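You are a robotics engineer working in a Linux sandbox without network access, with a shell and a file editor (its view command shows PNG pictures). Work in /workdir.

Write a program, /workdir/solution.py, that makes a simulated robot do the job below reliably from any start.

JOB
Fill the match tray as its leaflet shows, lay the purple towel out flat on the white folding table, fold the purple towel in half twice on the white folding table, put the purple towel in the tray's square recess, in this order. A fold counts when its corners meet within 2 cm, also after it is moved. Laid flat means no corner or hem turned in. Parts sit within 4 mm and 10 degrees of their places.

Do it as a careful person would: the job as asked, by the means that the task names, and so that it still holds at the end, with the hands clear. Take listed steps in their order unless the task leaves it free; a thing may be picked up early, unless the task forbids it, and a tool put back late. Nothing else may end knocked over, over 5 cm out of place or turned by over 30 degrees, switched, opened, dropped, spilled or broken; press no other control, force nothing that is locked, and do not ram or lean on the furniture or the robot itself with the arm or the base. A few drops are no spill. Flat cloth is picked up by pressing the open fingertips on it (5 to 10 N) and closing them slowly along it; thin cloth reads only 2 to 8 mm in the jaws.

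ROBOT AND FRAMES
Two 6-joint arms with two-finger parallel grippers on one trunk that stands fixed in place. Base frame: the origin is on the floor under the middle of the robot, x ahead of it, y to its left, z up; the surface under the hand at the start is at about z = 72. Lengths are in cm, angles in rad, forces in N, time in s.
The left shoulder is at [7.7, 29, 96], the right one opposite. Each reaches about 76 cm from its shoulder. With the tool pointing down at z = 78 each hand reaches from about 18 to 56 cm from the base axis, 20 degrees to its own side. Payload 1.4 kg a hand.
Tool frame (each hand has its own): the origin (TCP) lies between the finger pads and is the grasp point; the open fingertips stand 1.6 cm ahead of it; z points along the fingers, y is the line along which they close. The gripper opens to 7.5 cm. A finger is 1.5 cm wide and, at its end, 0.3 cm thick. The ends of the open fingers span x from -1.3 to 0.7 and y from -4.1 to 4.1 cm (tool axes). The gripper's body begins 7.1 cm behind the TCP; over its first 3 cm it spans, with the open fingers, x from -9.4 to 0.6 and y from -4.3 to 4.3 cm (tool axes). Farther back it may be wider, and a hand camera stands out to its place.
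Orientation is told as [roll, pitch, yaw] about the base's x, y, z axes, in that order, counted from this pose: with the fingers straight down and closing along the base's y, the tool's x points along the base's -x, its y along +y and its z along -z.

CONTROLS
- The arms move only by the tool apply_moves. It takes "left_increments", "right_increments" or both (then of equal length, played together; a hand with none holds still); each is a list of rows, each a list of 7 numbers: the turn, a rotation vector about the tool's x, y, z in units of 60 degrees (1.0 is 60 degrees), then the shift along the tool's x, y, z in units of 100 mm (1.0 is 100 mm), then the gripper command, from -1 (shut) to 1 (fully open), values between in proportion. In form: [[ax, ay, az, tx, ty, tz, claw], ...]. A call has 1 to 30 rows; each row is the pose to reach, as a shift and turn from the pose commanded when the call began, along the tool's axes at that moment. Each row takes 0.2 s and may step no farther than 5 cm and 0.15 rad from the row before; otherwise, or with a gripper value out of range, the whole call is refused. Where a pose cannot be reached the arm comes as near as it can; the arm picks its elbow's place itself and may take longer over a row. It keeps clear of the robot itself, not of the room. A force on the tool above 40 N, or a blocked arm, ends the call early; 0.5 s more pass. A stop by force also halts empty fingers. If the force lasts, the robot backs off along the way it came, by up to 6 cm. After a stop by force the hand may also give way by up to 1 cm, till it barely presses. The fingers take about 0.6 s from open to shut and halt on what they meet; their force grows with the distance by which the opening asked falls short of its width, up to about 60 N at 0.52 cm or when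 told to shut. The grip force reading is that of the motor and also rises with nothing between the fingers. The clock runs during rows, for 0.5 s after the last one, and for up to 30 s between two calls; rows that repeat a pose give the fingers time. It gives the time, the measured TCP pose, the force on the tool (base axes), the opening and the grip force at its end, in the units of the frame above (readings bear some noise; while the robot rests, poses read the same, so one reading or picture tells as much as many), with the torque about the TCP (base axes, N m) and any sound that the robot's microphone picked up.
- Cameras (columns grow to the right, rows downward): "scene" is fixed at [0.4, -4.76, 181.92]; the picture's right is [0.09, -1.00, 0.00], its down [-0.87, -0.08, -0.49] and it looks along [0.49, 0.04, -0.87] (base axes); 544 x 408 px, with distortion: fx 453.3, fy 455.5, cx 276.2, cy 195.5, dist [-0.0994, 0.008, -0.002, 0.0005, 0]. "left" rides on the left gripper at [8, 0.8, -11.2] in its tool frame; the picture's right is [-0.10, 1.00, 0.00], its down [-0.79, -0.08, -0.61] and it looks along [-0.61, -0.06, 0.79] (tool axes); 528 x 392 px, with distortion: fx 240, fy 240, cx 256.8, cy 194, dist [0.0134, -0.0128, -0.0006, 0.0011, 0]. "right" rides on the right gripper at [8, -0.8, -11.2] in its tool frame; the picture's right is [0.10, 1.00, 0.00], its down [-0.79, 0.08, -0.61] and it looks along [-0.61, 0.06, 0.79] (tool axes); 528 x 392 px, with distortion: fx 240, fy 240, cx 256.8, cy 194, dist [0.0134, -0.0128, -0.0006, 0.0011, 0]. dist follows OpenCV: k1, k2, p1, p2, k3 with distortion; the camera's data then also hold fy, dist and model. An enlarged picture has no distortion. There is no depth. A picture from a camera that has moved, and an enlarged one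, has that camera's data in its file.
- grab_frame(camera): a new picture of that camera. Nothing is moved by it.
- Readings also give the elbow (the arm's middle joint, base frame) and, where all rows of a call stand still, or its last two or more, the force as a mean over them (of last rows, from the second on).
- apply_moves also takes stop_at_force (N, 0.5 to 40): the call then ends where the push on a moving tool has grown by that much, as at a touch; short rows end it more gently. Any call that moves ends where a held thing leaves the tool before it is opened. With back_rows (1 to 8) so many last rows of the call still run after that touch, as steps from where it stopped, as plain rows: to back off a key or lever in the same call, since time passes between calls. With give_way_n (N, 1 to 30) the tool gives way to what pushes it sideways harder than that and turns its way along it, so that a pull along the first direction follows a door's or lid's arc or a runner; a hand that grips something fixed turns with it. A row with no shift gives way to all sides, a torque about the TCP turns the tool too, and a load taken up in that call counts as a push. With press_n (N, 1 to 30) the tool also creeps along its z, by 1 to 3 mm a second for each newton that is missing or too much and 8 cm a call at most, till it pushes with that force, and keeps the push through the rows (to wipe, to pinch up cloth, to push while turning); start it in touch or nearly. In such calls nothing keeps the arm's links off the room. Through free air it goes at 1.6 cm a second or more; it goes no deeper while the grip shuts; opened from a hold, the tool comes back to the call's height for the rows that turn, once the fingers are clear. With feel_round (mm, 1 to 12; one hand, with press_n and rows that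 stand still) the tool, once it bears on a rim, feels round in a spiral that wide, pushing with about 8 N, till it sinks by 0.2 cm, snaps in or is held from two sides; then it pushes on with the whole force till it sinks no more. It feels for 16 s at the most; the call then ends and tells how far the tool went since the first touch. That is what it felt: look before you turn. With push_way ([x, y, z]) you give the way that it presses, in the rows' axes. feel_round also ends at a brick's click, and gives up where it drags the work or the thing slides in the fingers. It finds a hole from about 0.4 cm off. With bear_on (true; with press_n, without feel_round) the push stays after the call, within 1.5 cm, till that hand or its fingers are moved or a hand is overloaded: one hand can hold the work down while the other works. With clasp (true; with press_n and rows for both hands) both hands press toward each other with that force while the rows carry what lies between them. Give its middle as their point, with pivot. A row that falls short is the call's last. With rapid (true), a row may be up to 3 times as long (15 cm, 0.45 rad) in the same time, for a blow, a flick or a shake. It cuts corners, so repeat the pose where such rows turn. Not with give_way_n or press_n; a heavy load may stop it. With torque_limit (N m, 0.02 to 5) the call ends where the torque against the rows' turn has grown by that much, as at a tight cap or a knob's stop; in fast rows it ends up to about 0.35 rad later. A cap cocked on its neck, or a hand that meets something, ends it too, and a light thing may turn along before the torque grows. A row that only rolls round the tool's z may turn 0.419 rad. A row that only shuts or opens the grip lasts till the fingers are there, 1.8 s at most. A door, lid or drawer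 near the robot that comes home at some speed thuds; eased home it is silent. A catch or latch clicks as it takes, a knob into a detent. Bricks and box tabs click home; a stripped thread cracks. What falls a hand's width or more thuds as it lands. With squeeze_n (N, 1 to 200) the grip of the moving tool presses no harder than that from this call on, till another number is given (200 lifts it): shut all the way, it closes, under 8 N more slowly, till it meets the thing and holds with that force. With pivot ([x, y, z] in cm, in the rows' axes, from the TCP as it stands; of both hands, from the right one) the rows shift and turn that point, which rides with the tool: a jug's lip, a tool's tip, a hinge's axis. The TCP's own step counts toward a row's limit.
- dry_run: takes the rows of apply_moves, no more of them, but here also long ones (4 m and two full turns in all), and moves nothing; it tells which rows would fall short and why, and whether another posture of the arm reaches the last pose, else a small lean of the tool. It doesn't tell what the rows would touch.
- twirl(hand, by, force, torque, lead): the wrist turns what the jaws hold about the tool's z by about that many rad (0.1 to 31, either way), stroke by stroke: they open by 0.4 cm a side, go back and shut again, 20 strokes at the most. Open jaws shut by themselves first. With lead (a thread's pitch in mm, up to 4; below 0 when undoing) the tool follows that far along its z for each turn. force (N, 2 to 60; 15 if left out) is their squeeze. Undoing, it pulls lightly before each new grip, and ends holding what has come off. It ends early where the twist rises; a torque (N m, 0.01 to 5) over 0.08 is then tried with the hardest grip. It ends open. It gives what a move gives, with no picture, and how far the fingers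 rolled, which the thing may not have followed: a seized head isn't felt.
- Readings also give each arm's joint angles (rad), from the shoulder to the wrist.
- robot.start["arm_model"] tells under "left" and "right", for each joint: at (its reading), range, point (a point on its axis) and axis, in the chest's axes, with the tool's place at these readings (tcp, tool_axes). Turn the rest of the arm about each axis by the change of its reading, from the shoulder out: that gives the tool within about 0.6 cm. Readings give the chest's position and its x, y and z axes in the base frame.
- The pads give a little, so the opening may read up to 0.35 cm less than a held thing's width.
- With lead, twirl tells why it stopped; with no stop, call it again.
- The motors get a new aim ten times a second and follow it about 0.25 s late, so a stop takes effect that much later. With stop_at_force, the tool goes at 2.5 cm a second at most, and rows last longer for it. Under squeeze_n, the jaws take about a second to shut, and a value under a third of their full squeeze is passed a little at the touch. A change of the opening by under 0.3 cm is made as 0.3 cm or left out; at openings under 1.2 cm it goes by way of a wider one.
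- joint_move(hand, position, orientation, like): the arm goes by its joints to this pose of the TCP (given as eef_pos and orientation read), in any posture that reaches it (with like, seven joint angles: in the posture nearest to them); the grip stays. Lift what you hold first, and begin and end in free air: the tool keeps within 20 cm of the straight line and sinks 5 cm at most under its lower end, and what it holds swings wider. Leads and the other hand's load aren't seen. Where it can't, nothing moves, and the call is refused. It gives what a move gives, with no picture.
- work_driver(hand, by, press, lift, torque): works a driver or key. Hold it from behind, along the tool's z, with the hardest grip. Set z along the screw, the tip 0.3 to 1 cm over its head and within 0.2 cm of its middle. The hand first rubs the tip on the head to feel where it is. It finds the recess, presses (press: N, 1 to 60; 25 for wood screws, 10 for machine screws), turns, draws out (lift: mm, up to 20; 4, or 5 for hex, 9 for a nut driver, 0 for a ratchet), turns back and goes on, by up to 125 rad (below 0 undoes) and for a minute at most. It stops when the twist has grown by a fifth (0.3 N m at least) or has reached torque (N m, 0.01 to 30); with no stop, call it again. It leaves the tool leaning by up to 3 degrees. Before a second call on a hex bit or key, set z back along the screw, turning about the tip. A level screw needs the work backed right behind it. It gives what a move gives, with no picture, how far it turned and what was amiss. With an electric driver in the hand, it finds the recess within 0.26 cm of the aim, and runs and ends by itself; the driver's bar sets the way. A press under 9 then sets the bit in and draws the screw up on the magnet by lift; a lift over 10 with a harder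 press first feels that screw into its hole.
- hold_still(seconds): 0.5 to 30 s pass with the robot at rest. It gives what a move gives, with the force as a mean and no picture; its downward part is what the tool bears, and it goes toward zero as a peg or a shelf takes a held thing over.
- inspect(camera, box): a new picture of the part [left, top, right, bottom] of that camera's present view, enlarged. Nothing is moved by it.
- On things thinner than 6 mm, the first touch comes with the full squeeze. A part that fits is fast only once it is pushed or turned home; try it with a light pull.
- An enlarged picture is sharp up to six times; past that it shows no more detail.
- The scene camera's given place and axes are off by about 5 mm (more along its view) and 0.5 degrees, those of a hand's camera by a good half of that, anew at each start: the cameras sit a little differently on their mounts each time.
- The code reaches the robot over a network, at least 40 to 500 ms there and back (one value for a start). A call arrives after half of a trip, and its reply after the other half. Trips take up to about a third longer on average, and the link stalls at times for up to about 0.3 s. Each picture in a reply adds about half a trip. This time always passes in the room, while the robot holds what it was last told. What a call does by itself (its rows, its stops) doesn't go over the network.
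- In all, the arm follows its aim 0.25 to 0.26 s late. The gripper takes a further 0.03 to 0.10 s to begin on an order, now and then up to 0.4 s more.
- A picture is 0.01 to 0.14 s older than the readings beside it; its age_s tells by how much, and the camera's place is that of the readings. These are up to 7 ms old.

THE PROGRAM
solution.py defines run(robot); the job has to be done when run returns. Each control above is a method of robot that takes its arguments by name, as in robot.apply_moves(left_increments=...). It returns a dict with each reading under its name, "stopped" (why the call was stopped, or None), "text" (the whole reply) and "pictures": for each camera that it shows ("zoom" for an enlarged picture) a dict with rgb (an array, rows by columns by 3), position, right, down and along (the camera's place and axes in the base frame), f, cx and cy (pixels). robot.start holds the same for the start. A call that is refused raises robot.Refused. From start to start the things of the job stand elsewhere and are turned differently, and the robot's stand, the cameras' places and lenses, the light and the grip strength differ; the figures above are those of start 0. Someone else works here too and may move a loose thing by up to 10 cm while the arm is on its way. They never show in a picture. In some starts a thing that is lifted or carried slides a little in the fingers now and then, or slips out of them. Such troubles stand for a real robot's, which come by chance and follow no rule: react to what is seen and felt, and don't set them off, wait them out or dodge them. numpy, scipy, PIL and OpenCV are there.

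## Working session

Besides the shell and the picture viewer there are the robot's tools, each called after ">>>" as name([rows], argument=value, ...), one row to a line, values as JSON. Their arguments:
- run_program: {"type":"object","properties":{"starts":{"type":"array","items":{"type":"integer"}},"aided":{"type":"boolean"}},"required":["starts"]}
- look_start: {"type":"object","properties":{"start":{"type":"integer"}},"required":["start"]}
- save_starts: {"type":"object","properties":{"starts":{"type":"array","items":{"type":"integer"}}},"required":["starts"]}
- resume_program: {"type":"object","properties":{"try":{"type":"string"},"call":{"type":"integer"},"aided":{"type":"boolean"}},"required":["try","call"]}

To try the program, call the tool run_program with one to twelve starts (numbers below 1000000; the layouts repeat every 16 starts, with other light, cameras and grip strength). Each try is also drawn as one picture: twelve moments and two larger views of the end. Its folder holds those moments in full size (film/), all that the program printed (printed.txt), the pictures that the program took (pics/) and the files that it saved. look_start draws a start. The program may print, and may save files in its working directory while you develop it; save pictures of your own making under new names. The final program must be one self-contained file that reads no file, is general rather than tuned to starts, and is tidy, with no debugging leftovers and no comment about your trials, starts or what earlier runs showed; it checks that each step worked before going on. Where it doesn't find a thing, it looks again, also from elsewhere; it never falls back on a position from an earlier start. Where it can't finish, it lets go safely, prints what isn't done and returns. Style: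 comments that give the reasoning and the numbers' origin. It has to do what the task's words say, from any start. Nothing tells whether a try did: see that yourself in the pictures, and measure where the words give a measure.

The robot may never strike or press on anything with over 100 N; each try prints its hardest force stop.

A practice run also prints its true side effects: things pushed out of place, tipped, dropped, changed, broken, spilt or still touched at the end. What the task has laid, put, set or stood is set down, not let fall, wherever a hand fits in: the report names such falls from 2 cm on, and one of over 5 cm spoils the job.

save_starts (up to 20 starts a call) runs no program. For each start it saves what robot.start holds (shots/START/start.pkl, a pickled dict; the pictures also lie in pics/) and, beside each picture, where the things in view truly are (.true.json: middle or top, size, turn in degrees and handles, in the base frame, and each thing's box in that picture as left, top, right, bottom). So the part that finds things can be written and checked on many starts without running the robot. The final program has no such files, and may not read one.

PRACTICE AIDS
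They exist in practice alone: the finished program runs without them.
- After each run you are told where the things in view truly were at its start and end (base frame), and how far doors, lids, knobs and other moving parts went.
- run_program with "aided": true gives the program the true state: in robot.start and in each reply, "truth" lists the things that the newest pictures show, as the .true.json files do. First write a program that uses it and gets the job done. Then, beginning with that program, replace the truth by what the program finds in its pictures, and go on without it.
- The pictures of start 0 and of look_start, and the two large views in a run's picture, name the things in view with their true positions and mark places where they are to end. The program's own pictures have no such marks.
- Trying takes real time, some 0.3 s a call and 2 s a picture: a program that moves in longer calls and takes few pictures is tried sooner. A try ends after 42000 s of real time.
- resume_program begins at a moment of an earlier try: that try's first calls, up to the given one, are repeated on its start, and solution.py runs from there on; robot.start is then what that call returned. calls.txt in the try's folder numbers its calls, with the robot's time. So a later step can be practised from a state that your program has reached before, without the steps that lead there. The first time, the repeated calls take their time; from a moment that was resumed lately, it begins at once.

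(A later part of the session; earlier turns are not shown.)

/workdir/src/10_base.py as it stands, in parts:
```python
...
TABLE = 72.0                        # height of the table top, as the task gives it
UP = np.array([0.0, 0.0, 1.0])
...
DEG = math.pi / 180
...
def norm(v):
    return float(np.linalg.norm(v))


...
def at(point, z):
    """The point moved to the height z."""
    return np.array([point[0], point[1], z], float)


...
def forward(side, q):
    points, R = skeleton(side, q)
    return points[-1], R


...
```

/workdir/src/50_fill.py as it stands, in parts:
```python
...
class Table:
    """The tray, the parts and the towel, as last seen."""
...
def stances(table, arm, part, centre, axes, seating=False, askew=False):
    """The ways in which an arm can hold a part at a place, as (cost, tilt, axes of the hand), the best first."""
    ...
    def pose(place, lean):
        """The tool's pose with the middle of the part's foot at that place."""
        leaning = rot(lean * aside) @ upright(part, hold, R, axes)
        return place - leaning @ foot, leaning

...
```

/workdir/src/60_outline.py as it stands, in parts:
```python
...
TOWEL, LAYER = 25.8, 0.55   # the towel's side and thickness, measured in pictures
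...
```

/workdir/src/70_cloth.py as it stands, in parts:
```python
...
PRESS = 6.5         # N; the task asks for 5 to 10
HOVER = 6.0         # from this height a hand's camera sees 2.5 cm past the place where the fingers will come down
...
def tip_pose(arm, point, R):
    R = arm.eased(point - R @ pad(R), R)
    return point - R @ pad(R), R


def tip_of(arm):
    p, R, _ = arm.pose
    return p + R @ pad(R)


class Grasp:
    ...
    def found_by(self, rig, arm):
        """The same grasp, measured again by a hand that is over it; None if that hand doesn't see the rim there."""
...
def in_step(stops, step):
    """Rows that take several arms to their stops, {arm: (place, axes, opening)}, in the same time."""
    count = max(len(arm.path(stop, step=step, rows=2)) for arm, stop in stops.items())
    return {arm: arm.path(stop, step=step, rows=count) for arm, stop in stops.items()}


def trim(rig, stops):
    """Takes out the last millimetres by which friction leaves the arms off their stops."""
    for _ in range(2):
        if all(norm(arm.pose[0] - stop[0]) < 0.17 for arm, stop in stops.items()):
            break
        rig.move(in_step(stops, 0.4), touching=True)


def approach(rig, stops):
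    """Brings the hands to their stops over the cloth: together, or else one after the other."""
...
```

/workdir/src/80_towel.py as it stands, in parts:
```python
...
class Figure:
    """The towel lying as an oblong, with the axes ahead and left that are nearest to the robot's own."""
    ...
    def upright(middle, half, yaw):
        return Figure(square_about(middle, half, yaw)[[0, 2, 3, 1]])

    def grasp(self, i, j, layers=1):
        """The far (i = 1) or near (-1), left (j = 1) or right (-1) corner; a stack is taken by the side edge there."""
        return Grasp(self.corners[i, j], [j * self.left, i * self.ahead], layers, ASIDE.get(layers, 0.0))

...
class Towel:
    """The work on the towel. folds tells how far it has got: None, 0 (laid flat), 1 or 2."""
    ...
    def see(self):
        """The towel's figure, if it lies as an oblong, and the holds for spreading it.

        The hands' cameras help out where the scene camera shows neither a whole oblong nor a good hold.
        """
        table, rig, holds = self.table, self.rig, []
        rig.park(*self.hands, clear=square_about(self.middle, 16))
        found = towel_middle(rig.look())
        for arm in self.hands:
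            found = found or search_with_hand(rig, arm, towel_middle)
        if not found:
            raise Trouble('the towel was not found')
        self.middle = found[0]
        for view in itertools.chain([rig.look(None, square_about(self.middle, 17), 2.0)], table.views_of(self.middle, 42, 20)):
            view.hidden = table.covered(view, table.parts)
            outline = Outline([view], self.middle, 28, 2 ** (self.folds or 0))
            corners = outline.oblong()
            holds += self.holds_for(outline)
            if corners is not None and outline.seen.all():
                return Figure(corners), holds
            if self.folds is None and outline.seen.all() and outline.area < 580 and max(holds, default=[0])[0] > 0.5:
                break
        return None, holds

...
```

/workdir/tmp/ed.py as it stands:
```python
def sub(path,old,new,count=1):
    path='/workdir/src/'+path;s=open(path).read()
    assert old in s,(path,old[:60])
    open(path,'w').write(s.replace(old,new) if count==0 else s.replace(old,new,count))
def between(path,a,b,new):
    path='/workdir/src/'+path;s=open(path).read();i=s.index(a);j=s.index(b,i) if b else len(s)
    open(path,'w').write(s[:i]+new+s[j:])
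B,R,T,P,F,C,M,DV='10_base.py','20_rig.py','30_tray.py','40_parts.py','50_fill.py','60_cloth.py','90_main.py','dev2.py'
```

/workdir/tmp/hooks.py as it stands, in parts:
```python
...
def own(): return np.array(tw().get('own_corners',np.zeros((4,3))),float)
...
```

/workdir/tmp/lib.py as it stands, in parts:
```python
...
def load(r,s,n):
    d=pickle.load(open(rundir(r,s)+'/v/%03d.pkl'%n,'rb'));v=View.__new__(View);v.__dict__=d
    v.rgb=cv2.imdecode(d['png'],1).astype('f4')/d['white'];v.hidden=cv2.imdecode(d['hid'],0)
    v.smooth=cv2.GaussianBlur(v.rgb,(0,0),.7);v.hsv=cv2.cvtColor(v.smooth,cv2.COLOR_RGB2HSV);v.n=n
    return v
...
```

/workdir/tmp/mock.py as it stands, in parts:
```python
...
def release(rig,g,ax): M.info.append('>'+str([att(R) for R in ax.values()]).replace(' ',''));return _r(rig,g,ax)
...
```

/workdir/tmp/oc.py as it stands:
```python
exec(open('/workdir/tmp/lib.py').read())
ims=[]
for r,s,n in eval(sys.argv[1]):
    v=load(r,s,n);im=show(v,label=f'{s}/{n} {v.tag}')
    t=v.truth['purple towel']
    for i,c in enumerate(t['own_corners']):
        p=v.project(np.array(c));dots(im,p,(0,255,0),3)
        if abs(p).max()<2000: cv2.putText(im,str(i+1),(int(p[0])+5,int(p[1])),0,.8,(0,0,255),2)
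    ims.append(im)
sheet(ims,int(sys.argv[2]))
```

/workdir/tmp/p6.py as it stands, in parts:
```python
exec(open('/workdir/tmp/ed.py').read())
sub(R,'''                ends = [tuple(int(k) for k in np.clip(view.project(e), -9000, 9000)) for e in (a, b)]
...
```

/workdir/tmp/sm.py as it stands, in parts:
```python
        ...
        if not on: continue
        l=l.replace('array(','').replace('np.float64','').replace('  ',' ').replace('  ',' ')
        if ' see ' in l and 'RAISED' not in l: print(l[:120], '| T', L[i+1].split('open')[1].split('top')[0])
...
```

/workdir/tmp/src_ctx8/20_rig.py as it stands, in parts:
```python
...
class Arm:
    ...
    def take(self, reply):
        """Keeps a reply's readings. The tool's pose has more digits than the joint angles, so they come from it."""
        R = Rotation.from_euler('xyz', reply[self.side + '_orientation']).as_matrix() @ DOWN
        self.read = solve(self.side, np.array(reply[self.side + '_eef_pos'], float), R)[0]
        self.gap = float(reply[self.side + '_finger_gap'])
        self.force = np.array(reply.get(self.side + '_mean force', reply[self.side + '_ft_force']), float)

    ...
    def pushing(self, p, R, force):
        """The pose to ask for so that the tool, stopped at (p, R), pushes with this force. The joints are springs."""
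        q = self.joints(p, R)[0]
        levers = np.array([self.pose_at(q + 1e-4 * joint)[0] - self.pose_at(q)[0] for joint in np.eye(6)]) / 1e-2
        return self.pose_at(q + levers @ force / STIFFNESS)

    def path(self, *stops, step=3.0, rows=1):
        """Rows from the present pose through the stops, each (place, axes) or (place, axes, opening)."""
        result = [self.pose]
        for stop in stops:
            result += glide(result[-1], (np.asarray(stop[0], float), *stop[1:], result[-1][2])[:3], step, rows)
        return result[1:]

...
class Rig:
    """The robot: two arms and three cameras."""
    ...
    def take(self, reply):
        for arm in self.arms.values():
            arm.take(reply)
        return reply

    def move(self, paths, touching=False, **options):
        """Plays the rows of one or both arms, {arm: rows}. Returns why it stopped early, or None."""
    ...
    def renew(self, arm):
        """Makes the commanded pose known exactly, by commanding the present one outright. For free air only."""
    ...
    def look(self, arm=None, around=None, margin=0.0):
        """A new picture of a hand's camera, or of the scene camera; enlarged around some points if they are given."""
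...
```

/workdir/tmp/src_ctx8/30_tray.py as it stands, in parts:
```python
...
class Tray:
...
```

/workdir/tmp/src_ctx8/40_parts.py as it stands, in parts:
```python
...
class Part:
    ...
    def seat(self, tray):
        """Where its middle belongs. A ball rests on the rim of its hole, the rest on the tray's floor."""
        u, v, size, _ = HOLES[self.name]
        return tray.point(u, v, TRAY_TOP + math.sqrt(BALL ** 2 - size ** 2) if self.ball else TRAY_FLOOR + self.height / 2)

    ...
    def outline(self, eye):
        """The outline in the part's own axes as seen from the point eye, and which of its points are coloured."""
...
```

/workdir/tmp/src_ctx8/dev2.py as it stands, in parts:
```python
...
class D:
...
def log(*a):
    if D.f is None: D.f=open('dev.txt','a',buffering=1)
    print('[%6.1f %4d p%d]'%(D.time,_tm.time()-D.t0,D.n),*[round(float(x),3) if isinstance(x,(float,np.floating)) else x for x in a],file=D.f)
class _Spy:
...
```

View /workdir/runs/015_start10/film.png

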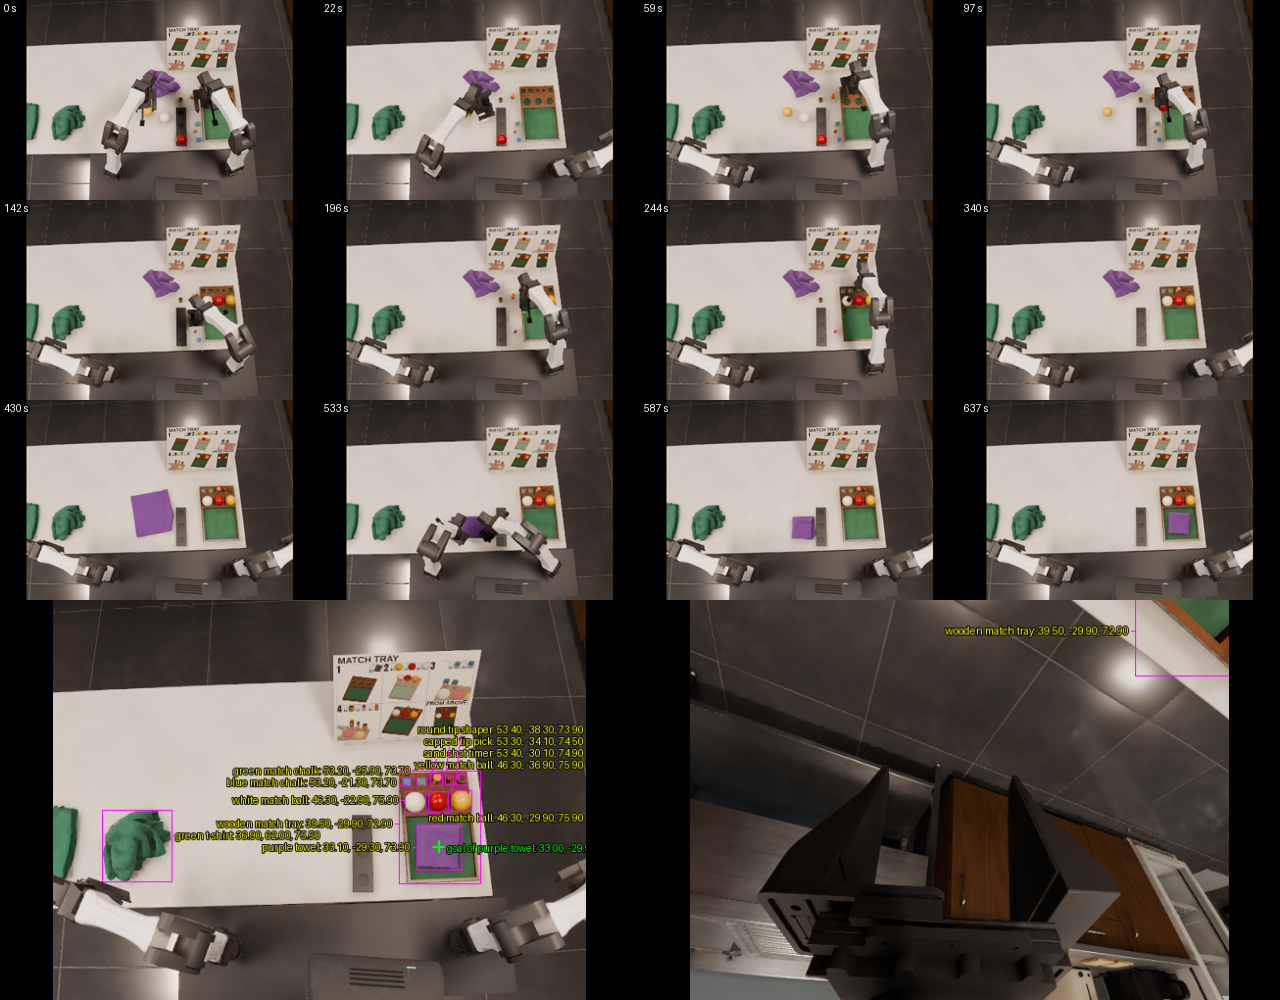

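```bash
cd /workdir && awk '/p68\]/{f=1} f' runs/015_start10/dev.txt | cut -c1-260 | sed 's/array//g; s/np.float64//g' | head -90; python3 tmp/oc.py "[(15,10,n) for n in range(67,87)]" 5
```

```text
[ 503.4 2019 p68]    outline area 656 seen 1.00 miss 0.58 wavy 0.09 (([25.71, 25.77]), ([25.3 , 25.78])) err [0.21 0.35 0.33 0.15]
[ 503.4 2019 p68] see folds None True [1.27, 1.27, 0.95, 0.95] 
      TRUE open 1.0 top 73.2 [[26.2, -2.2, 72.3], [51.7, -2.8, 72.3], [52.0, 22.1, 73.2], [26.7, 23.2, 72.8]] maxH 36.07 max3 36.07
[ 512.0 2037 p69] found_by left [52.16 22.4  72.  ] [-0.1  -0.07  0.  ] to true [-0.07 -0.23  1.2 ]
[ 512.0 2039 p70] found_by right [51.89 -2.89 72.  ] [-0.53  0.59  0.  ] to true [ 0.35 -0.49  0.3 ]
[ 514.6 2042 p70]        pinch l inner 2.63 z 1.91 outer -0.66 z 1.92 gap 3.34 F [-1.6  0.3  0.5]
[ 514.6 2042 p70]        pinch r inner 2.54 z 2.19 outer -0.72 z 2.20 gap 3.26 F [-1.5 -0.6  0.7]
[ 518.6 2054 p70]        pinch l inner 2.63 z 0.91 outer -0.66 z 0.93 gap 3.34 F [1.5 0.  0.9]
[ 518.6 2054 p70]        pinch r inner 2.58 z 1.16 outer -0.68 z 1.17 gap 3.26 F [-0.3  1.1  1.2]
[ 520.2 2064 p70]        pinch l inner 2.73 z 0.14 outer -0.54 z 0.13 gap 3.32 F [ 0.  -0.3  9. ]
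[ 520.2 2064 p70]        pinch r inner 2.72 z 0.12 outer -0.54 z 0.12 gap 3.26 F [-0.9 -1.6  8.6]
[ 522.8 2095 p70]        pinch l inner 2.23 z 0.20 outer 1.93 z 0.21 gap 0.31 F [2.89 0.27 6.69]
[ 522.8 2095 p70]        pinch r inner 2.39 z 0.25 outer 1.97 z 0.25 gap 0.42 F [1.83 0.12 7.17]
[ 522.8 2095 p70] pinch [('left', (-57, 10), 'gap', 0.31, 'tip', ([50.53, 20.93, 72.2 ]), 'bite', ([-1.96, -1.72,  0.  ])), ('right', (43, 18), 'gap', 0.42, 'tip', ([49.91, -0.67, 72.25]), 'bite', ([-1.54,  2.13,  0.  ]))]
[ 524.4 2115 p70] follow 4 [('l', ([48.31, 20.88, 75.43]), 'off', ([ 0.1 , -0.04, -0.07]), 0.31), ('r', ([47.95, -0.68, 75.48]), 'off', ([0.18, 0.04, 0.17]), 0.42)]
[ 524.4 2125 p72]    own [[25.9, -2.0, 72.3], [48.0, -1.4, 75.3], [48.1, 21.2, 76.5], [27.1, 23.4, 72.8]] maxH 32.43 max3 32.53
[ 529.3 2166 p72] follow 16 [('l', ([32.15, 20.88, 79.13]), 'off', ([ 0.13, -0.04,  0.16]), 0.29), ('r', ([33.02, -0.93, 78.77]), 'off', ([0.27, 0.19, 0.24]), 0.4)]
[ 529.3 2169 p73] found_by left [26.48 23.45 72.  ] [ 0.13 -0.1   0.  ] to true [0.49 0.05 0.8 ]
[ 529.3 2175 p74] found_by right [26.12 -2.33 72.  ] [-0.81  0.47  0.  ] to true [ 0.49 -0.04  0.3 ]
[ 532.6 2199 p74] follow 7 [('l', ([27.78, 20.98, 73.56]), 'off', ([-0.2 ,  0.15, -0.07]), 0.29), ('r', ([28.21, -0.59, 73.84]), 'off', ([0.12, 0.18, 0.23]), 0.37)]
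[ 532.6 2210 p76]    own [[25.7, -1.9, 72.3], [28.9, -0.8, 73.9], [28.1, 21.4, 74.7], [27.1, 23.4, 72.8]] maxH 25.34 max3 25.34
[ 538.4 2263 p76]        release l inner 2.90 z 0.48 outer -1.06 z 0.45 gap 4.03 F [ 1.2 -0.8 -1.3]
[ 538.4 2263 p76]        release r inner 3.15 z 0.56 outer -0.90 z 0.52 gap 4.05 F [0.8 0.1 0. ]
[ 540.0 2272 p76]        release l inner 2.87 z 6.51 outer -1.10 z 6.49 gap 4.03 F [ 0.  -0.7 -1.4]
[ 540.0 2272 p76]        release r inner 2.58 z 6.42 outer -1.47 z 6.42 gap 4.05 F [-0.5 -0.5 -0.5]
[ 540.0 2272 p76] fold True
[ 550.6 2305 p78]    outline area 326 seen 1.00 miss 0.54 wavy 0.13 (([12.56, 12.9 ]), ([25.91, 25.6 ])) err [11.28 12.36  0.23  0.35]
[ 550.6 2305 p78] see folds 1 True [1.08, 1.08, 0.62, 0.56] 
      TRUE open 0.52 top 74.7 [[25.7, -1.9, 72.3], [27.4, -1.9, 74.7], [26.1, 22.1, 73.8], [26.9, 23.2, 72.8]] maxH 25.13 max3 25.18
[ 556.4 2320 p79] found_by left [26.71 23.34 72.  ] [-0.3  -0.24  0.  ] to true [0.49 0.1  0.8 ]
[ 558.5 2325 p79]        pinch l inner 3.47 z 1.97 outer -0.53 z 1.52 gap 4.03 F [-0.2  1.   1.7]
[ 559.9 2338 p79]        pinch l inner 3.40 z 0.94 outer -0.61 z 0.49 gap 4.03 F [0.5 0.  1. ]
[ 561.5 2372 p79]        pinch l inner 3.40 z 0.42 outer -0.61 z -0.01 gap 4.03 F [1.6 0.5 9.1]
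[ 564.6 2432 p79]        pinch l inner 3.12 z 0.52 outer 2.44 z 0.35 gap 0.70 F [0.77 2.23 5.65]
[ 564.6 2432 p79] pinch [('left', (-2, 10), 'gap', 0.7, 'tip', ([29.39, 20.19, 72.43]), 'bite', ([ 3.15, -3.56,  0.  ]))]
[ 566.2 2450 p79] follow 4 [('l', ([29.33, 18.2 , 75.25]), 'off', ([-0.04, -0.08,  0.  ]), 0.66)]
[ 566.2 2453 p80]    own [[25.6, -1.8, 72.3], [27.4, -1.7, 74.7], [25.7, 18.7, 77.6], [27.8, 20.7, 75.4]] maxH 22.61 max3 22.82
[ 570.6 2501 p80] follow 16 [('l', ([29.15,  4.79, 78.79]), 'off', ([-0.07, -0.1 ,  0.09]), 0.64)]
[ 570.6 2509 p81] found_by left [25.75 -2.25 72.  ] [-0.31  0.68  0.  ] to true [ 0.15 -0.23  0.3 ]
[ 573.3 2556 p81] follow 7 [('l', ([28.8 ,  2.07, 74.47]), 'off', ([-0.08, -0.04,  0.06]), 0.66)]
[ 573.3 2564 p82]    own [[25.6, -1.9, 72.3], [27.4, -1.8, 74.7], [25.0, 1.1, 76.8], [26.8, 3.8, 75.8]] maxH 5.82 max3 6.80
[ 578.9 2647 p82]        release l inner 3.82 z 0.74 outer -1.02 z 0.22 gap 4.86 F [ 1.  -0.4 -0.8]
[ 580.7 2661 p82]        release l inner 3.82 z 6.59 outer -1.01 z 6.09 gap 4.86 F [-0.3  0.  -2. ]
[ 580.7 2661 p82] fold True
[ 586.9 2685 p84]    outline area 167 seen 1.00 miss 1.13 wavy 0.19 (([12.24, 13.47]), ([12.66, 13.47])) err [11.41 16.89 11.56  0.85]
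[ 586.9 2685 p84] see folds 2 True [0.29, 0.28, 0.27, 0.22] 
      TRUE open 0.28 top 75.7 [[25.5, -2.1, 72.3], [26.8, -2.4, 74.0], [24.5, -1.0, 73.3], [25.3, -0.6, 74.3]] maxH 2.69 max3 2.78
[ 591.6 2700 p85] fit q 0.969 dc [ 0.02 -0.15  0.03] dR [ 0.01 -0.3  -0.19]
[ 596.7 2718 p86] found_by right [24.73 -2.46 72.  ] [-0.27  0.69  0.  ] to true [0.04 0.77 1.3 ]
[ 598.7 2726 p86]        pinch r inner 4.44 z 3.20 outer -0.29 z 1.87 gap 4.91 F [-0.6  0.5 -0.1]
[ 602.6 2749 p86]        pinch r inner 4.39 z 2.08 outer -0.34 z 0.76 gap 4.91 F [0.8 0.5 1.2]
[ 604.2 2782 p86]        pinch r inner 4.22 z 1.52 outer -0.47 z 0.26 gap 4.86 F [-0.7 -1.2 12.6]
[ 607.4 2840 p86]        pinch r inner 3.31 z 1.01 outer 2.55 z 0.59 gap 0.86 F [ 0.34 -2.8   7.9 ]
[ 607.4 2840 p86] pinch [('right', (-2, 2), 'gap', 0.86, 'tip', ([28.18,  1.01, 72.8 ]), 'bite', ([4.2 , 4.22, 0.  ]))]
[ 609.2 2871 p86] follow 5 [('r', ([28.12,  0.64, 76.4 ]), 'off', ([-0.07, -0.15, -0.05]), 0.81)]
[ 609.2 2879 p87]    own [[26.6, -1.7, 74.6], [27.2, -1.3, 75.4], [24.2, -0.7, 78.2], [25.1, 0.2, 79.2]] maxH 3.06 max3 5.20
[ 615.1 2953 p87] follow 22 [('r', ([ 29.77, -20.92,  90.82]), 'off', ([-0.11, -0.15, -0.18]), 0.81)]
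[ 615.1 2965 p89]    own [[28.8, -23.3, 88.8], [29.3, -22.8, 89.7], [25.9, -22.2, 92.0], [26.7, -21.0, 93.2]] maxH 3.45 max3 5.39
[ 621.6 3044 p89] follow 24 [('r', ([ 29.7 , -32.73,  73.81]), 'off', ([-0.17,  0.05,  0.11]), 0.81)]
[ 621.6 3062 p91]    own [[28.5, -34.3, 72.7], [29.7, -34.5, 73.4], [26.0, -34.2, 74.9], [26.7, -33.2, 76.2]] maxH 3.71 max3 4.30
[ 625.3 3114 p91]        release r inner 4.57 z 1.86 outer -1.00 z 0.45 gap 5.74 F [ 1.5 -0.3 -1. ]
[ 627.0 3132 p91]        release r inner 4.48 z 7.82 outer -1.10 z 6.48 gap 5.74 F [ 0.2 -0.4 -0.8]
[ 629.4 3141 p92] fit q 0.993 dc [-0.16  0.02 -0.01] dR [ 0.15 -0.26 -0.01]
[ 629.4 3141 p92] stowed True END [[-10.9, -4.7, 72.7], [-10.1, -5.6, 72.7], [-13.3, -4.8, 74.1], [-12.8, -4.3, 75.5]] maxH 3.30 max3 4.10 top 77.0 
     CORNERS open 0.25 top 77.0 [[28.4, -34.5, 72.7], [29.2, -35.4, 72.7], [26.0, -34.6, 74.1], [26.5, -34.1, 75.5]] maxH 3.30 max3 4.10
[ 631.9 3149 p93] fit q 0.989 dc [-0.08  0.13  0.01] dR [ 0.06 -0.08  0.19]
[ 631.9 3149 p93]    pfit white ball q 0.729 d [0.01 0.02 0.01]
[ 631.9 3149 p93] check_seated True true off [ 0.    0.   -0.05] 1
[ 631.9 3149 p93] fit q 0.989 dc [-0.08  0.13  0.01] dR [ 0.06 -0.08  0.19]
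[ 631.9 3149 p93]    pfit red ball q 0.979 d [ 0.07  0.01 -0.23]
[ 631.9 3149 p93] check_seated True true off [ 0.    0.   -0.05] 11
[ 631.9 3149 p93] fit q 0.989 dc [-0.08  0.13  0.01] dR [ 0.06 -0.08  0.19]
[ 631.9 3149 p93]    pfit yellow ball q 0.958 d [ 0.03  0.01 -0.04]
[ 631.9 3149 p93] check_seated True true off [ 0.    0.   -0.05] 16
[ 631.9 3149 p93] fit q 0.989 dc [-0.08  0.13  0.01] dR [ 0.06 -0.08  0.19]
[ 631.9 3149 p93] check_seated True true off [-0.1   0.1  -0.05] 0
[ 631.9 3149 p93] fit q 0.989 dc [-0.08  0.13  0.01] dR [ 0.06 -0.08  0.19]
[ 631.9 3149 p93] check_seated True true off [-0.1  -0.1  -0.05] 0
[ 631.9 3149 p93] fit q 0.989 dc [-0.08  0.13  0.01] dR [ 0.06 -0.08  0.19]
[ 631.9 3149 p93] check_seated True true off [ 0.1 -0.   0. ] 0
[ 631.9 3149 p93] fit q 0.989 dc [-0.08  0.13  0.01] dR [ 0.06 -0.08  0.19]
[ 631.9 3149 p93] check_seated True true off [ 0.  -0.1  0. ] 0
[ 631.9 3149 p93] fit q 0.989 dc [-0.08  0.13  0.01] dR [ 0.06 -0.08  0.19]
[ 631.9 3149 p93] check_seated True true off [ 0.1 -0.1  0. ] 0
[ 631.9 3149 p93] review True
[ 636.8 3165 p94] FINAL CORNERS open 0.25 top 77.0 [[28.4, -34.5, 72.7], [29.2, -35.4, 72.7], [26.0, -34.6, 74.1], [26.5, -34.1, 75.5]] maxH 3.30 max3 4.10
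```

View /workdir/tmp/a.png

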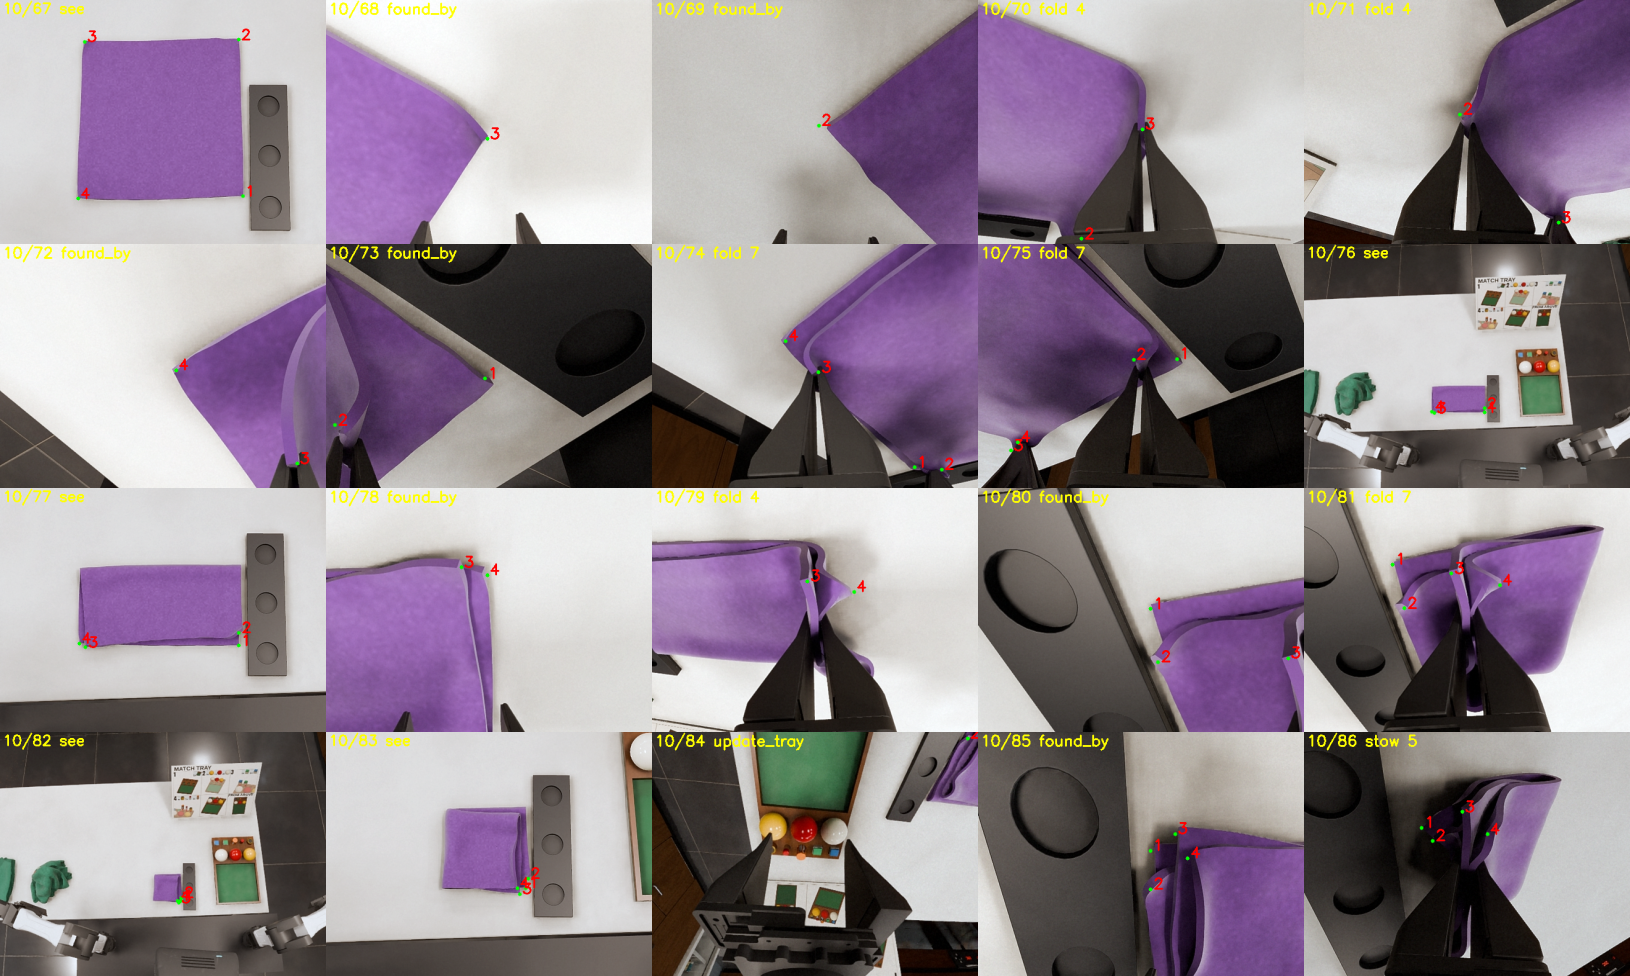

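```bash
cd /workdir
head -3 runs/015_start10/calls.txt; grep -n -E " (49[5-9]|50[0-9])\.[0-9]" runs/015_start10/calls.txt | cut -c1-160 | head; grep -E "outline|see folds" runs/015_start21/dev.txt | tail -12 | cut -c1-200;  python3 tmp/oc.py "[(15,21,n) for n in (46,47,48,55,62,69)]" 3
```

```text
1 0.3 s grab_frame
2 5.4 s apply_moves
3 5.7 s grab_frame
262:262 496.1 s apply_moves
263:263 500.2 s apply_moves
264:264 503.4 s apply_moves
265:265 503.7 s grab_frame
266:266 504.2 s inspect
267:267 508.6 s apply_moves
[ 459.8 2064 p54]    outline area 656 seen 0.97 miss 0.55 wavy 0.07 (array([25.67, 25.69]), array([25.47, 25.79])) err [0.52 0.27 0.66 0.71]
[ 466.3 2083 p55]    outline area 641 seen 0.86 miss 3.06 wavy 0.09 False err False
[ 478.9 2119 p56]    outline area 644 seen 0.90 miss 3.33 wavy 0.08 False err False
[ 478.9 2119 p56] see folds None False [0.56, 0.56, 0.54, 0.54] 
[ 537.0 2502 p61]    outline area 656 seen 0.96 miss 0.50 wavy 0.07 (array([25.47, 25.86]), array([25.8 , 25.59])) err [0.34 0.06 0.45 0.64]
[ 543.5 2524 p62]    outline area 640 seen 0.86 miss 2.99 wavy 0.07 False err False
[ 556.2 2567 p63]    outline area 646 seen 0.90 miss 3.33 wavy 0.07 False err False
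[ 556.2 2567 p63] see folds None False [1.07, 1.07, 1.04, 1.04] 
[ 609.9 2940 p68]    outline area 651 seen 0.96 miss 0.57 wavy 0.07 (array([25.66, 25.61]), array([25.15, 25.88])) err [0.38 0.38 0.58 0.68]
[ 616.5 2954 p69]    outline area 637 seen 0.87 miss 3.17 wavy 0.10 False err False
[ 629.1 2983 p70]    outline area 641 seen 0.91 miss 3.39 wavy 0.09 False err False
[ 629.1 2983 p70] see folds None False [0.64, 0.64, 0.56, 0.56] 
```

View /workdir/tmp/a.png

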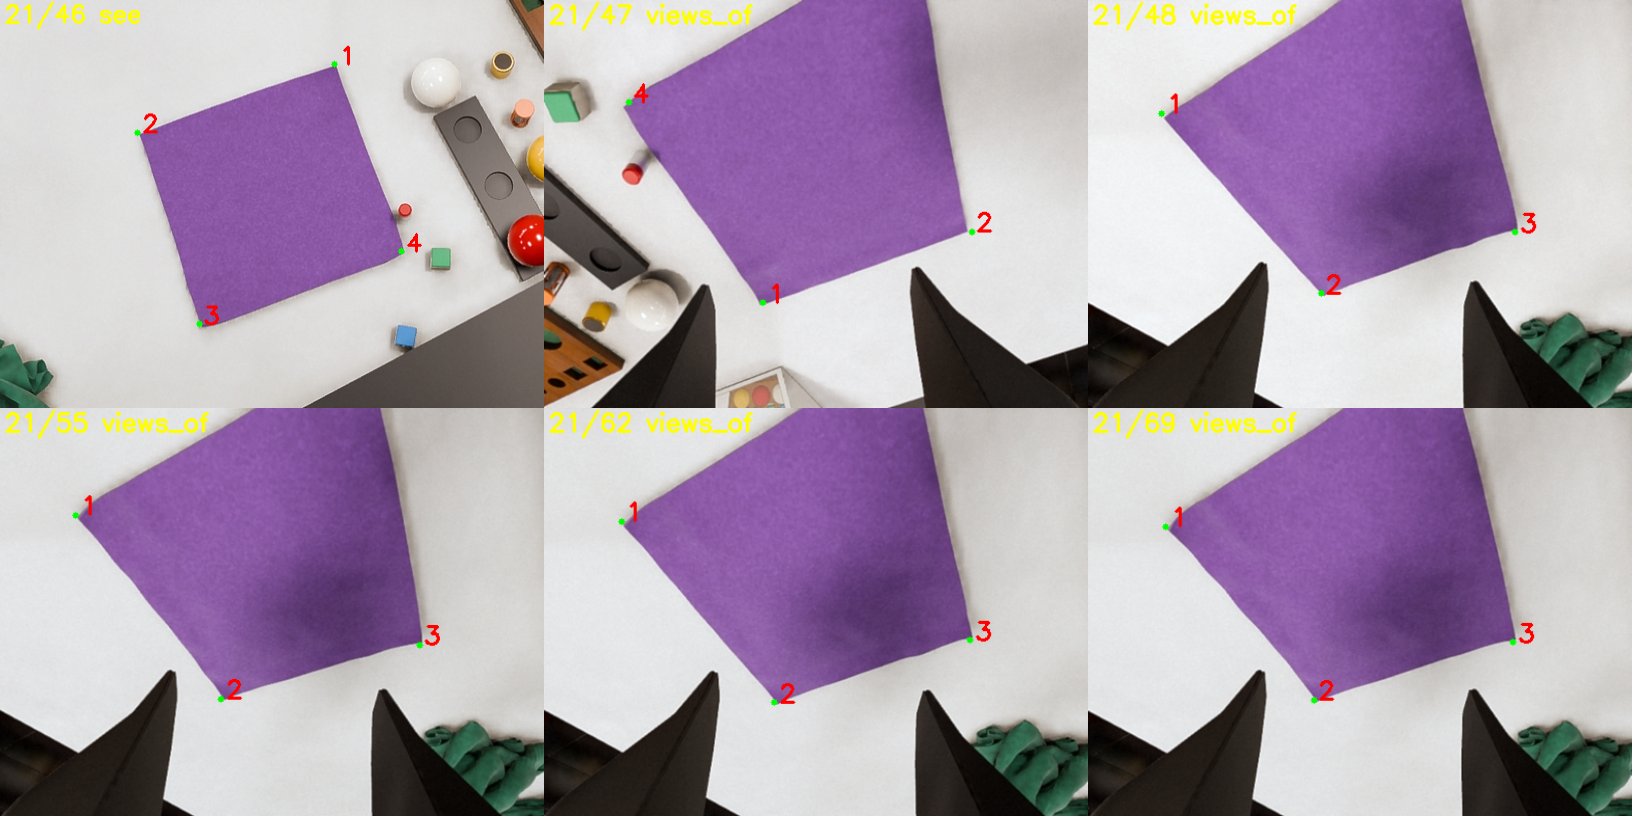

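```bash
cd /workdir && python3 - <<'EOF'
exec(open('/workdir/tmp/ed.py').read());W='80_towel.py'
sub(W,"if corners is not None and outline.seen.all():","if corners is not None and outline.seen.mean() > 0.93:")
EOF
cat > tmp/x0.py <<'EOF'

# ---- resume harness
def revive(robot,run,start,n):
    class F: pass
    f=F();f.start=_pk.load(open('/workdir/shots/%d/start.pkl'%start,'rb'));f.Refused=robot.Refused
    rig=Rig(f);rig.robot=_Spy(robot)
    d=_pk.load(open('/workdir/runs/%03d_start%d/v/%03d.pkl'%(run,start,n),'rb'));assert d['cam']=='scene'
    rig.scene.c,rig.scene.R=d['c'],d['R']
    for s,a in rig.arms.items():
        for k in('offset','shift','eye','eye_axes','opening'): setattr(a,k,d['arms'][s][k])
    rig.take(rig.robot.hold_still(seconds=0.5))
    for a in rig.arms.values(): a.command=forward(a.side,a.read);rig.renew(a)
    t=d['truth']['wooden match tray'];tray=Tray(*t['centre'][:2],(t['yaw']+90)*DEG);table=Table(rig,tray)
    for p in table.parts: p.centre,p.axes,p.seated=p.seat(tray),tray.axes,True
    w=Towel.__new__(Towel);w.table,w.rig=table,rig;w.hands=dict(zip(rig.arms.values(),(1,-1)));w.tried=[];w.folds=None
    w.middle=at(d['truth']['purple towel']['centre'],TABLE);w.site=Figure.upright(w.middle,TOWEL/2,0.)
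    return w
def peek(rig,label,arm=None,point=None):
    D.tag=label
    if arm: rig.look(arm,[tip_of(arm) if point is None else point],7)
    else: rig.look()
    D.tag='';log('PEEK',label,own().tolist())
    return own()
def run(robot):
    try: experiment(robot)
    except Exception as e: log(_tb.format_exc());print('error',repr(e))
EOF
cat > tmp/x1.py <<'EOF'

def close(rig,arm,g,R,variant):
    like=g
    def stop(opening,lift): return (*g.pose(R,max(opening,g.shut),lift),opening)
    def pressing(opening,share,lift=0.): return (*arm.pushing(*stop(opening,lift)[:2],-share*PRESS*UP),opening)
    approach(rig,{arm:stop(g.wide,HOVER)})
    g=g.found_by(rig,arm)
    rig.move(in_step({arm:stop(g.wide,1.3)},1.6),touching=True);trim(rig,{arm:stop(g.wide,1.3)})
    rig.move(in_step({arm:stop(g.wide,.3)},.4),touching=True)
    rig.move({arm:[pressing(g.wide,s) for s in(0,.35,.7,1)]},touching=True)
    if variant=='plain': plan=[(o,1,0) for o in np.linspace(g.wide,1.3,7)[1:]]+[(0,1,0)]*3
    if variant=='turn': plan=[(2.95,1,0),(2.6,1,0),(2.6,0,0),(2.6,0,.5),(2.25,0,1.0),(1.9,0,1.4),(1.6,0,1.5),(1.3,0,1.3),(1.3,0,.8),(1.3,0,.3),(1.3,.5,0),(1.3,1,0)]+[(0,1,0)]*3
    if variant=='late': plan=[(o,1,0) for o in np.linspace(g.wide,1.7,6)[1:]]+[(1.7,0,0),(1.7,0,.6),(1.7,0,1.2),(1.3,0,1.6),(1.3,0,1.6),(1.3,0,1.),(1.3,0,.4),(1.3,.5,0),(1.3,1,0)]+[(0,1,0)]*3
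    rig.move({arm:[pressing(*x) for x in plan]},True,squeeze_n=200)
    return g
def experiment(robot):
    w=revive(robot,15,10,67);rig=w.rig;L,Rr=rig.arms.values()
    fig,_=w.see()
    def test(arm,g,variant):
        R=min(g.stances(w.table,arm,10),key=lambda s:s[0])[2]
        g=close(rig,arm,g,R,variant);k=np.linalg.norm(own()-g.point,axis=1).argmin()
        t=tip_of(arm);rig.move({arm:arm.path((arm.pose[0]+2*UP,arm.pose[1]),step=.8)},touching=True)
        o=peek(rig,variant,arm);log('RESULT',variant,arm.side,'corner',k+1,'gap',arm.gap,'corner-tip',o[k]-tip_of(arm))
        rig.move({arm:arm.path((arm.pose[0]-1.8*UP,arm.pose[1]),step=.8)},touching=True)
        release(rig,{arm:g},{arm:R});o=peek(rig,variant+' rel',arm,g.point);log('RESULT   after',o[k]-g.point)
        return g,R,k
    def iron(arm,g,R,k,secs):
        pt=g.point+.9*g.inward+.3*UP;p,Q=tip_pose(arm,pt,R)
        rig.move({arm:arm.path((*tip_pose(arm,g.point+2.5*g.inward+2.5*UP,R),0.),(*tip_pose(arm,g.point+2.3*g.inward+.9*UP,R),0.),(p+.5*UP,Q,0.),step=.8)+[(*arm.pushing(p,Q,-s*8*UP),0.) for s in(0,.5,1,1)]},touching=True)
        rig.take(rig.robot.hold_still(seconds=secs));o=peek(rig,'pressed',arm);log('RESULT   pressed',o[k]-g.point,arm.force)
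        rig.move({arm:arm.path((p+5*UP,Q,3.),step=1.)},touching=True);o=peek(rig,'ironed',arm,g.point);log('RESULT   ironed',secs,o[k]-g.point)
    x=test(L,fig.grasp(1,1),'plain');iron(L,*x,1);iron(L,*x,10)
    test(Rr,fig.grasp(1,-1),'turn')
    test(Rr,fig.grasp(-1,-1),'late')
EOF
./build.sh src/[1-9]0_*.py src/dev2.py tmp/hooks.py tmp/x0.py tmp/x1.py
```

```text
(no output)
```

>>> resume_program(try="015_start10", call=264, aided=true)

```text
start 10: the program ran to its end; ended at 612 s after 58 calls; force stops 0; side effects: none; picture: runs/016_start10/film.png
truly, at the start (base frame, cm): red match ball middle [24.1, -6.3, 75.8], turned -92.0 degrees; yellow match ball middle [41.2, 13.2, 75.1], turned -19.0 degrees; white match ball middle [37.2, 3.1, 75.1], turned -73.0 degrees; blue match chalk middle [23.8, -16.4, 73.3], turned -79.0 degrees; green match chalk middle [33.2, -16.3, 73.3], turned -79.0 degrees; sand shot timer middle [49.9, -14.5, 74.5], turned -73.0 degrees; capped tip pick middle [28.6, -14.6, 74.1], turned 87.0 degrees; round tip shaper middle [48.2, -7.0, 73.5], turned -84.0 degrees; purple towel middle [58.7, 3.3, 73.8], its own corners [[52.2, 2.7, 72.4], [57.7, -4.5, 72.4], [62.7, -4.2, 72.3], [64.5, 16.2, 72.7]], 39% lying open; white folding table top [54.0, 30.0, 72.0], turned -90.0 degrees; tray's square recess top [33.0, -29.9, 72.4], turned -90.0 degrees; black ball rest middle [32.1, -6.6, 72.6], turned -92.0 degrees; wooden match tray middle [39.5, -29.9, 72.9], turned -90.0 degrees; match tray leaflet middle [77.7, -20.5, 85.3], turned -89.0 degrees
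truly, at the end (base frame, cm): red match ball middle [46.3, -29.9, 75.9], turned 131.0 degrees; yellow match ball middle [46.3, -36.9, 75.9], turned -125.0 degrees; white match ball middle [46.3, -22.9, 75.9], turned -103.0 degrees; blue match chalk middle [53.2, -21.3, 73.7], turned -180.0 degrees; green match chalk middle [53.2, -25.9, 73.7], turned 90.0 degrees; sand shot timer middle [53.4, -30.1, 74.9], turned -133.0 degrees; capped tip pick middle [53.3, -34.1, 74.5], turned 134.0 degrees; round tip shaper middle [53.4, -38.3, 73.9], turned -28.0 degrees; purple towel middle [39.2, 10.2, 72.3], its own corners [[26.5, -2.0, 73.3], [51.3, -2.6, 72.3], [52.4, 22.5, 73.2], [27.0, 23.0, 72.8]], 100% lying open; white folding table top [54.0, 30.0, 72.0], turned -90.0 degrees; tray's square recess top [33.0, -29.9, 72.4], turned -90.0 degrees; black ball rest middle [32.1, -6.6, 72.6], turned -92.0 degrees; green t-shirt middle [36.9, 62.0, 75.5], its own corners (two of the hem, then the upper outer ends) [[28.8, 62.5, 72.2], [36.4, 64.3, 72.1], [38.5, 52.2, 72.1], [30.8, 69.3, 72.3]], the middle of its top edge [46.1, 56.7, 72.2], 17% lying open; wooden match tray middle [39.5, -29.9, 72.9], turned -90.0 degrees
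```

```bash
cd /workdir; grep -E "RESULT|found_by" runs/016_start10/dev.txt | cut -c1-200; python3 tmp/oc.py "[(16,10,n) for n in range(2,15)]" 5
```

```text
[ 514.6 2177 p3] found_by left [52.16 22.41 72.  ] [-0.08 -0.04  0.  ] to true [-0.08 -0.26  1.2 ]
[ 526.2 2254 p4] RESULT plain left corner 3 gap 0.31 corner-tip [ 0.2  -0.15  1.22]
[ 531.9 2296 p5] RESULT   after [ 0.22 -0.56  1.4 ]
[ 538.0 2326 p6] RESULT   pressed [0.32 0.04 0.1 ] [-1.31  0.29 11.27]
[ 540.6 2342 p7] RESULT   ironed 1 [ 0.22 -0.06  1.3 ]
[ 555.3 2451 p8] RESULT   pressed [0.32 0.34 0.2 ] [-1.37 -0.37 12.71]
[ 558.0 2474 p9] RESULT   ironed 10 [0.22 0.14 1.2 ]
[ 572.1 2524 p10] found_by right [51.89 -2.89 72.  ] [-0.25  0.94  0.  ] to true [ 0.36 -0.44  0.3 ]
[ 583.0 2618 p11] RESULT turn right corner 2 gap 0.44 corner-tip [ 0.31 -0.35 -0.15]
[ 588.6 2655 p12] RESULT   after [ 0.06 -0.14  0.3 ]
[ 595.2 2673 p13] found_by right [26.12 -2.33 72.  ] [-0.18  0.26  0.  ] to true [ 0.46 -0.03  0.3 ]
[ 605.8 2738 p14] RESULT late right corner 1 gap 0.18 corner-tip [0.35 0.08 0.6 ]
[ 611.4 2777 p15] RESULT   after [0.56 0.07 1.3 ]
```

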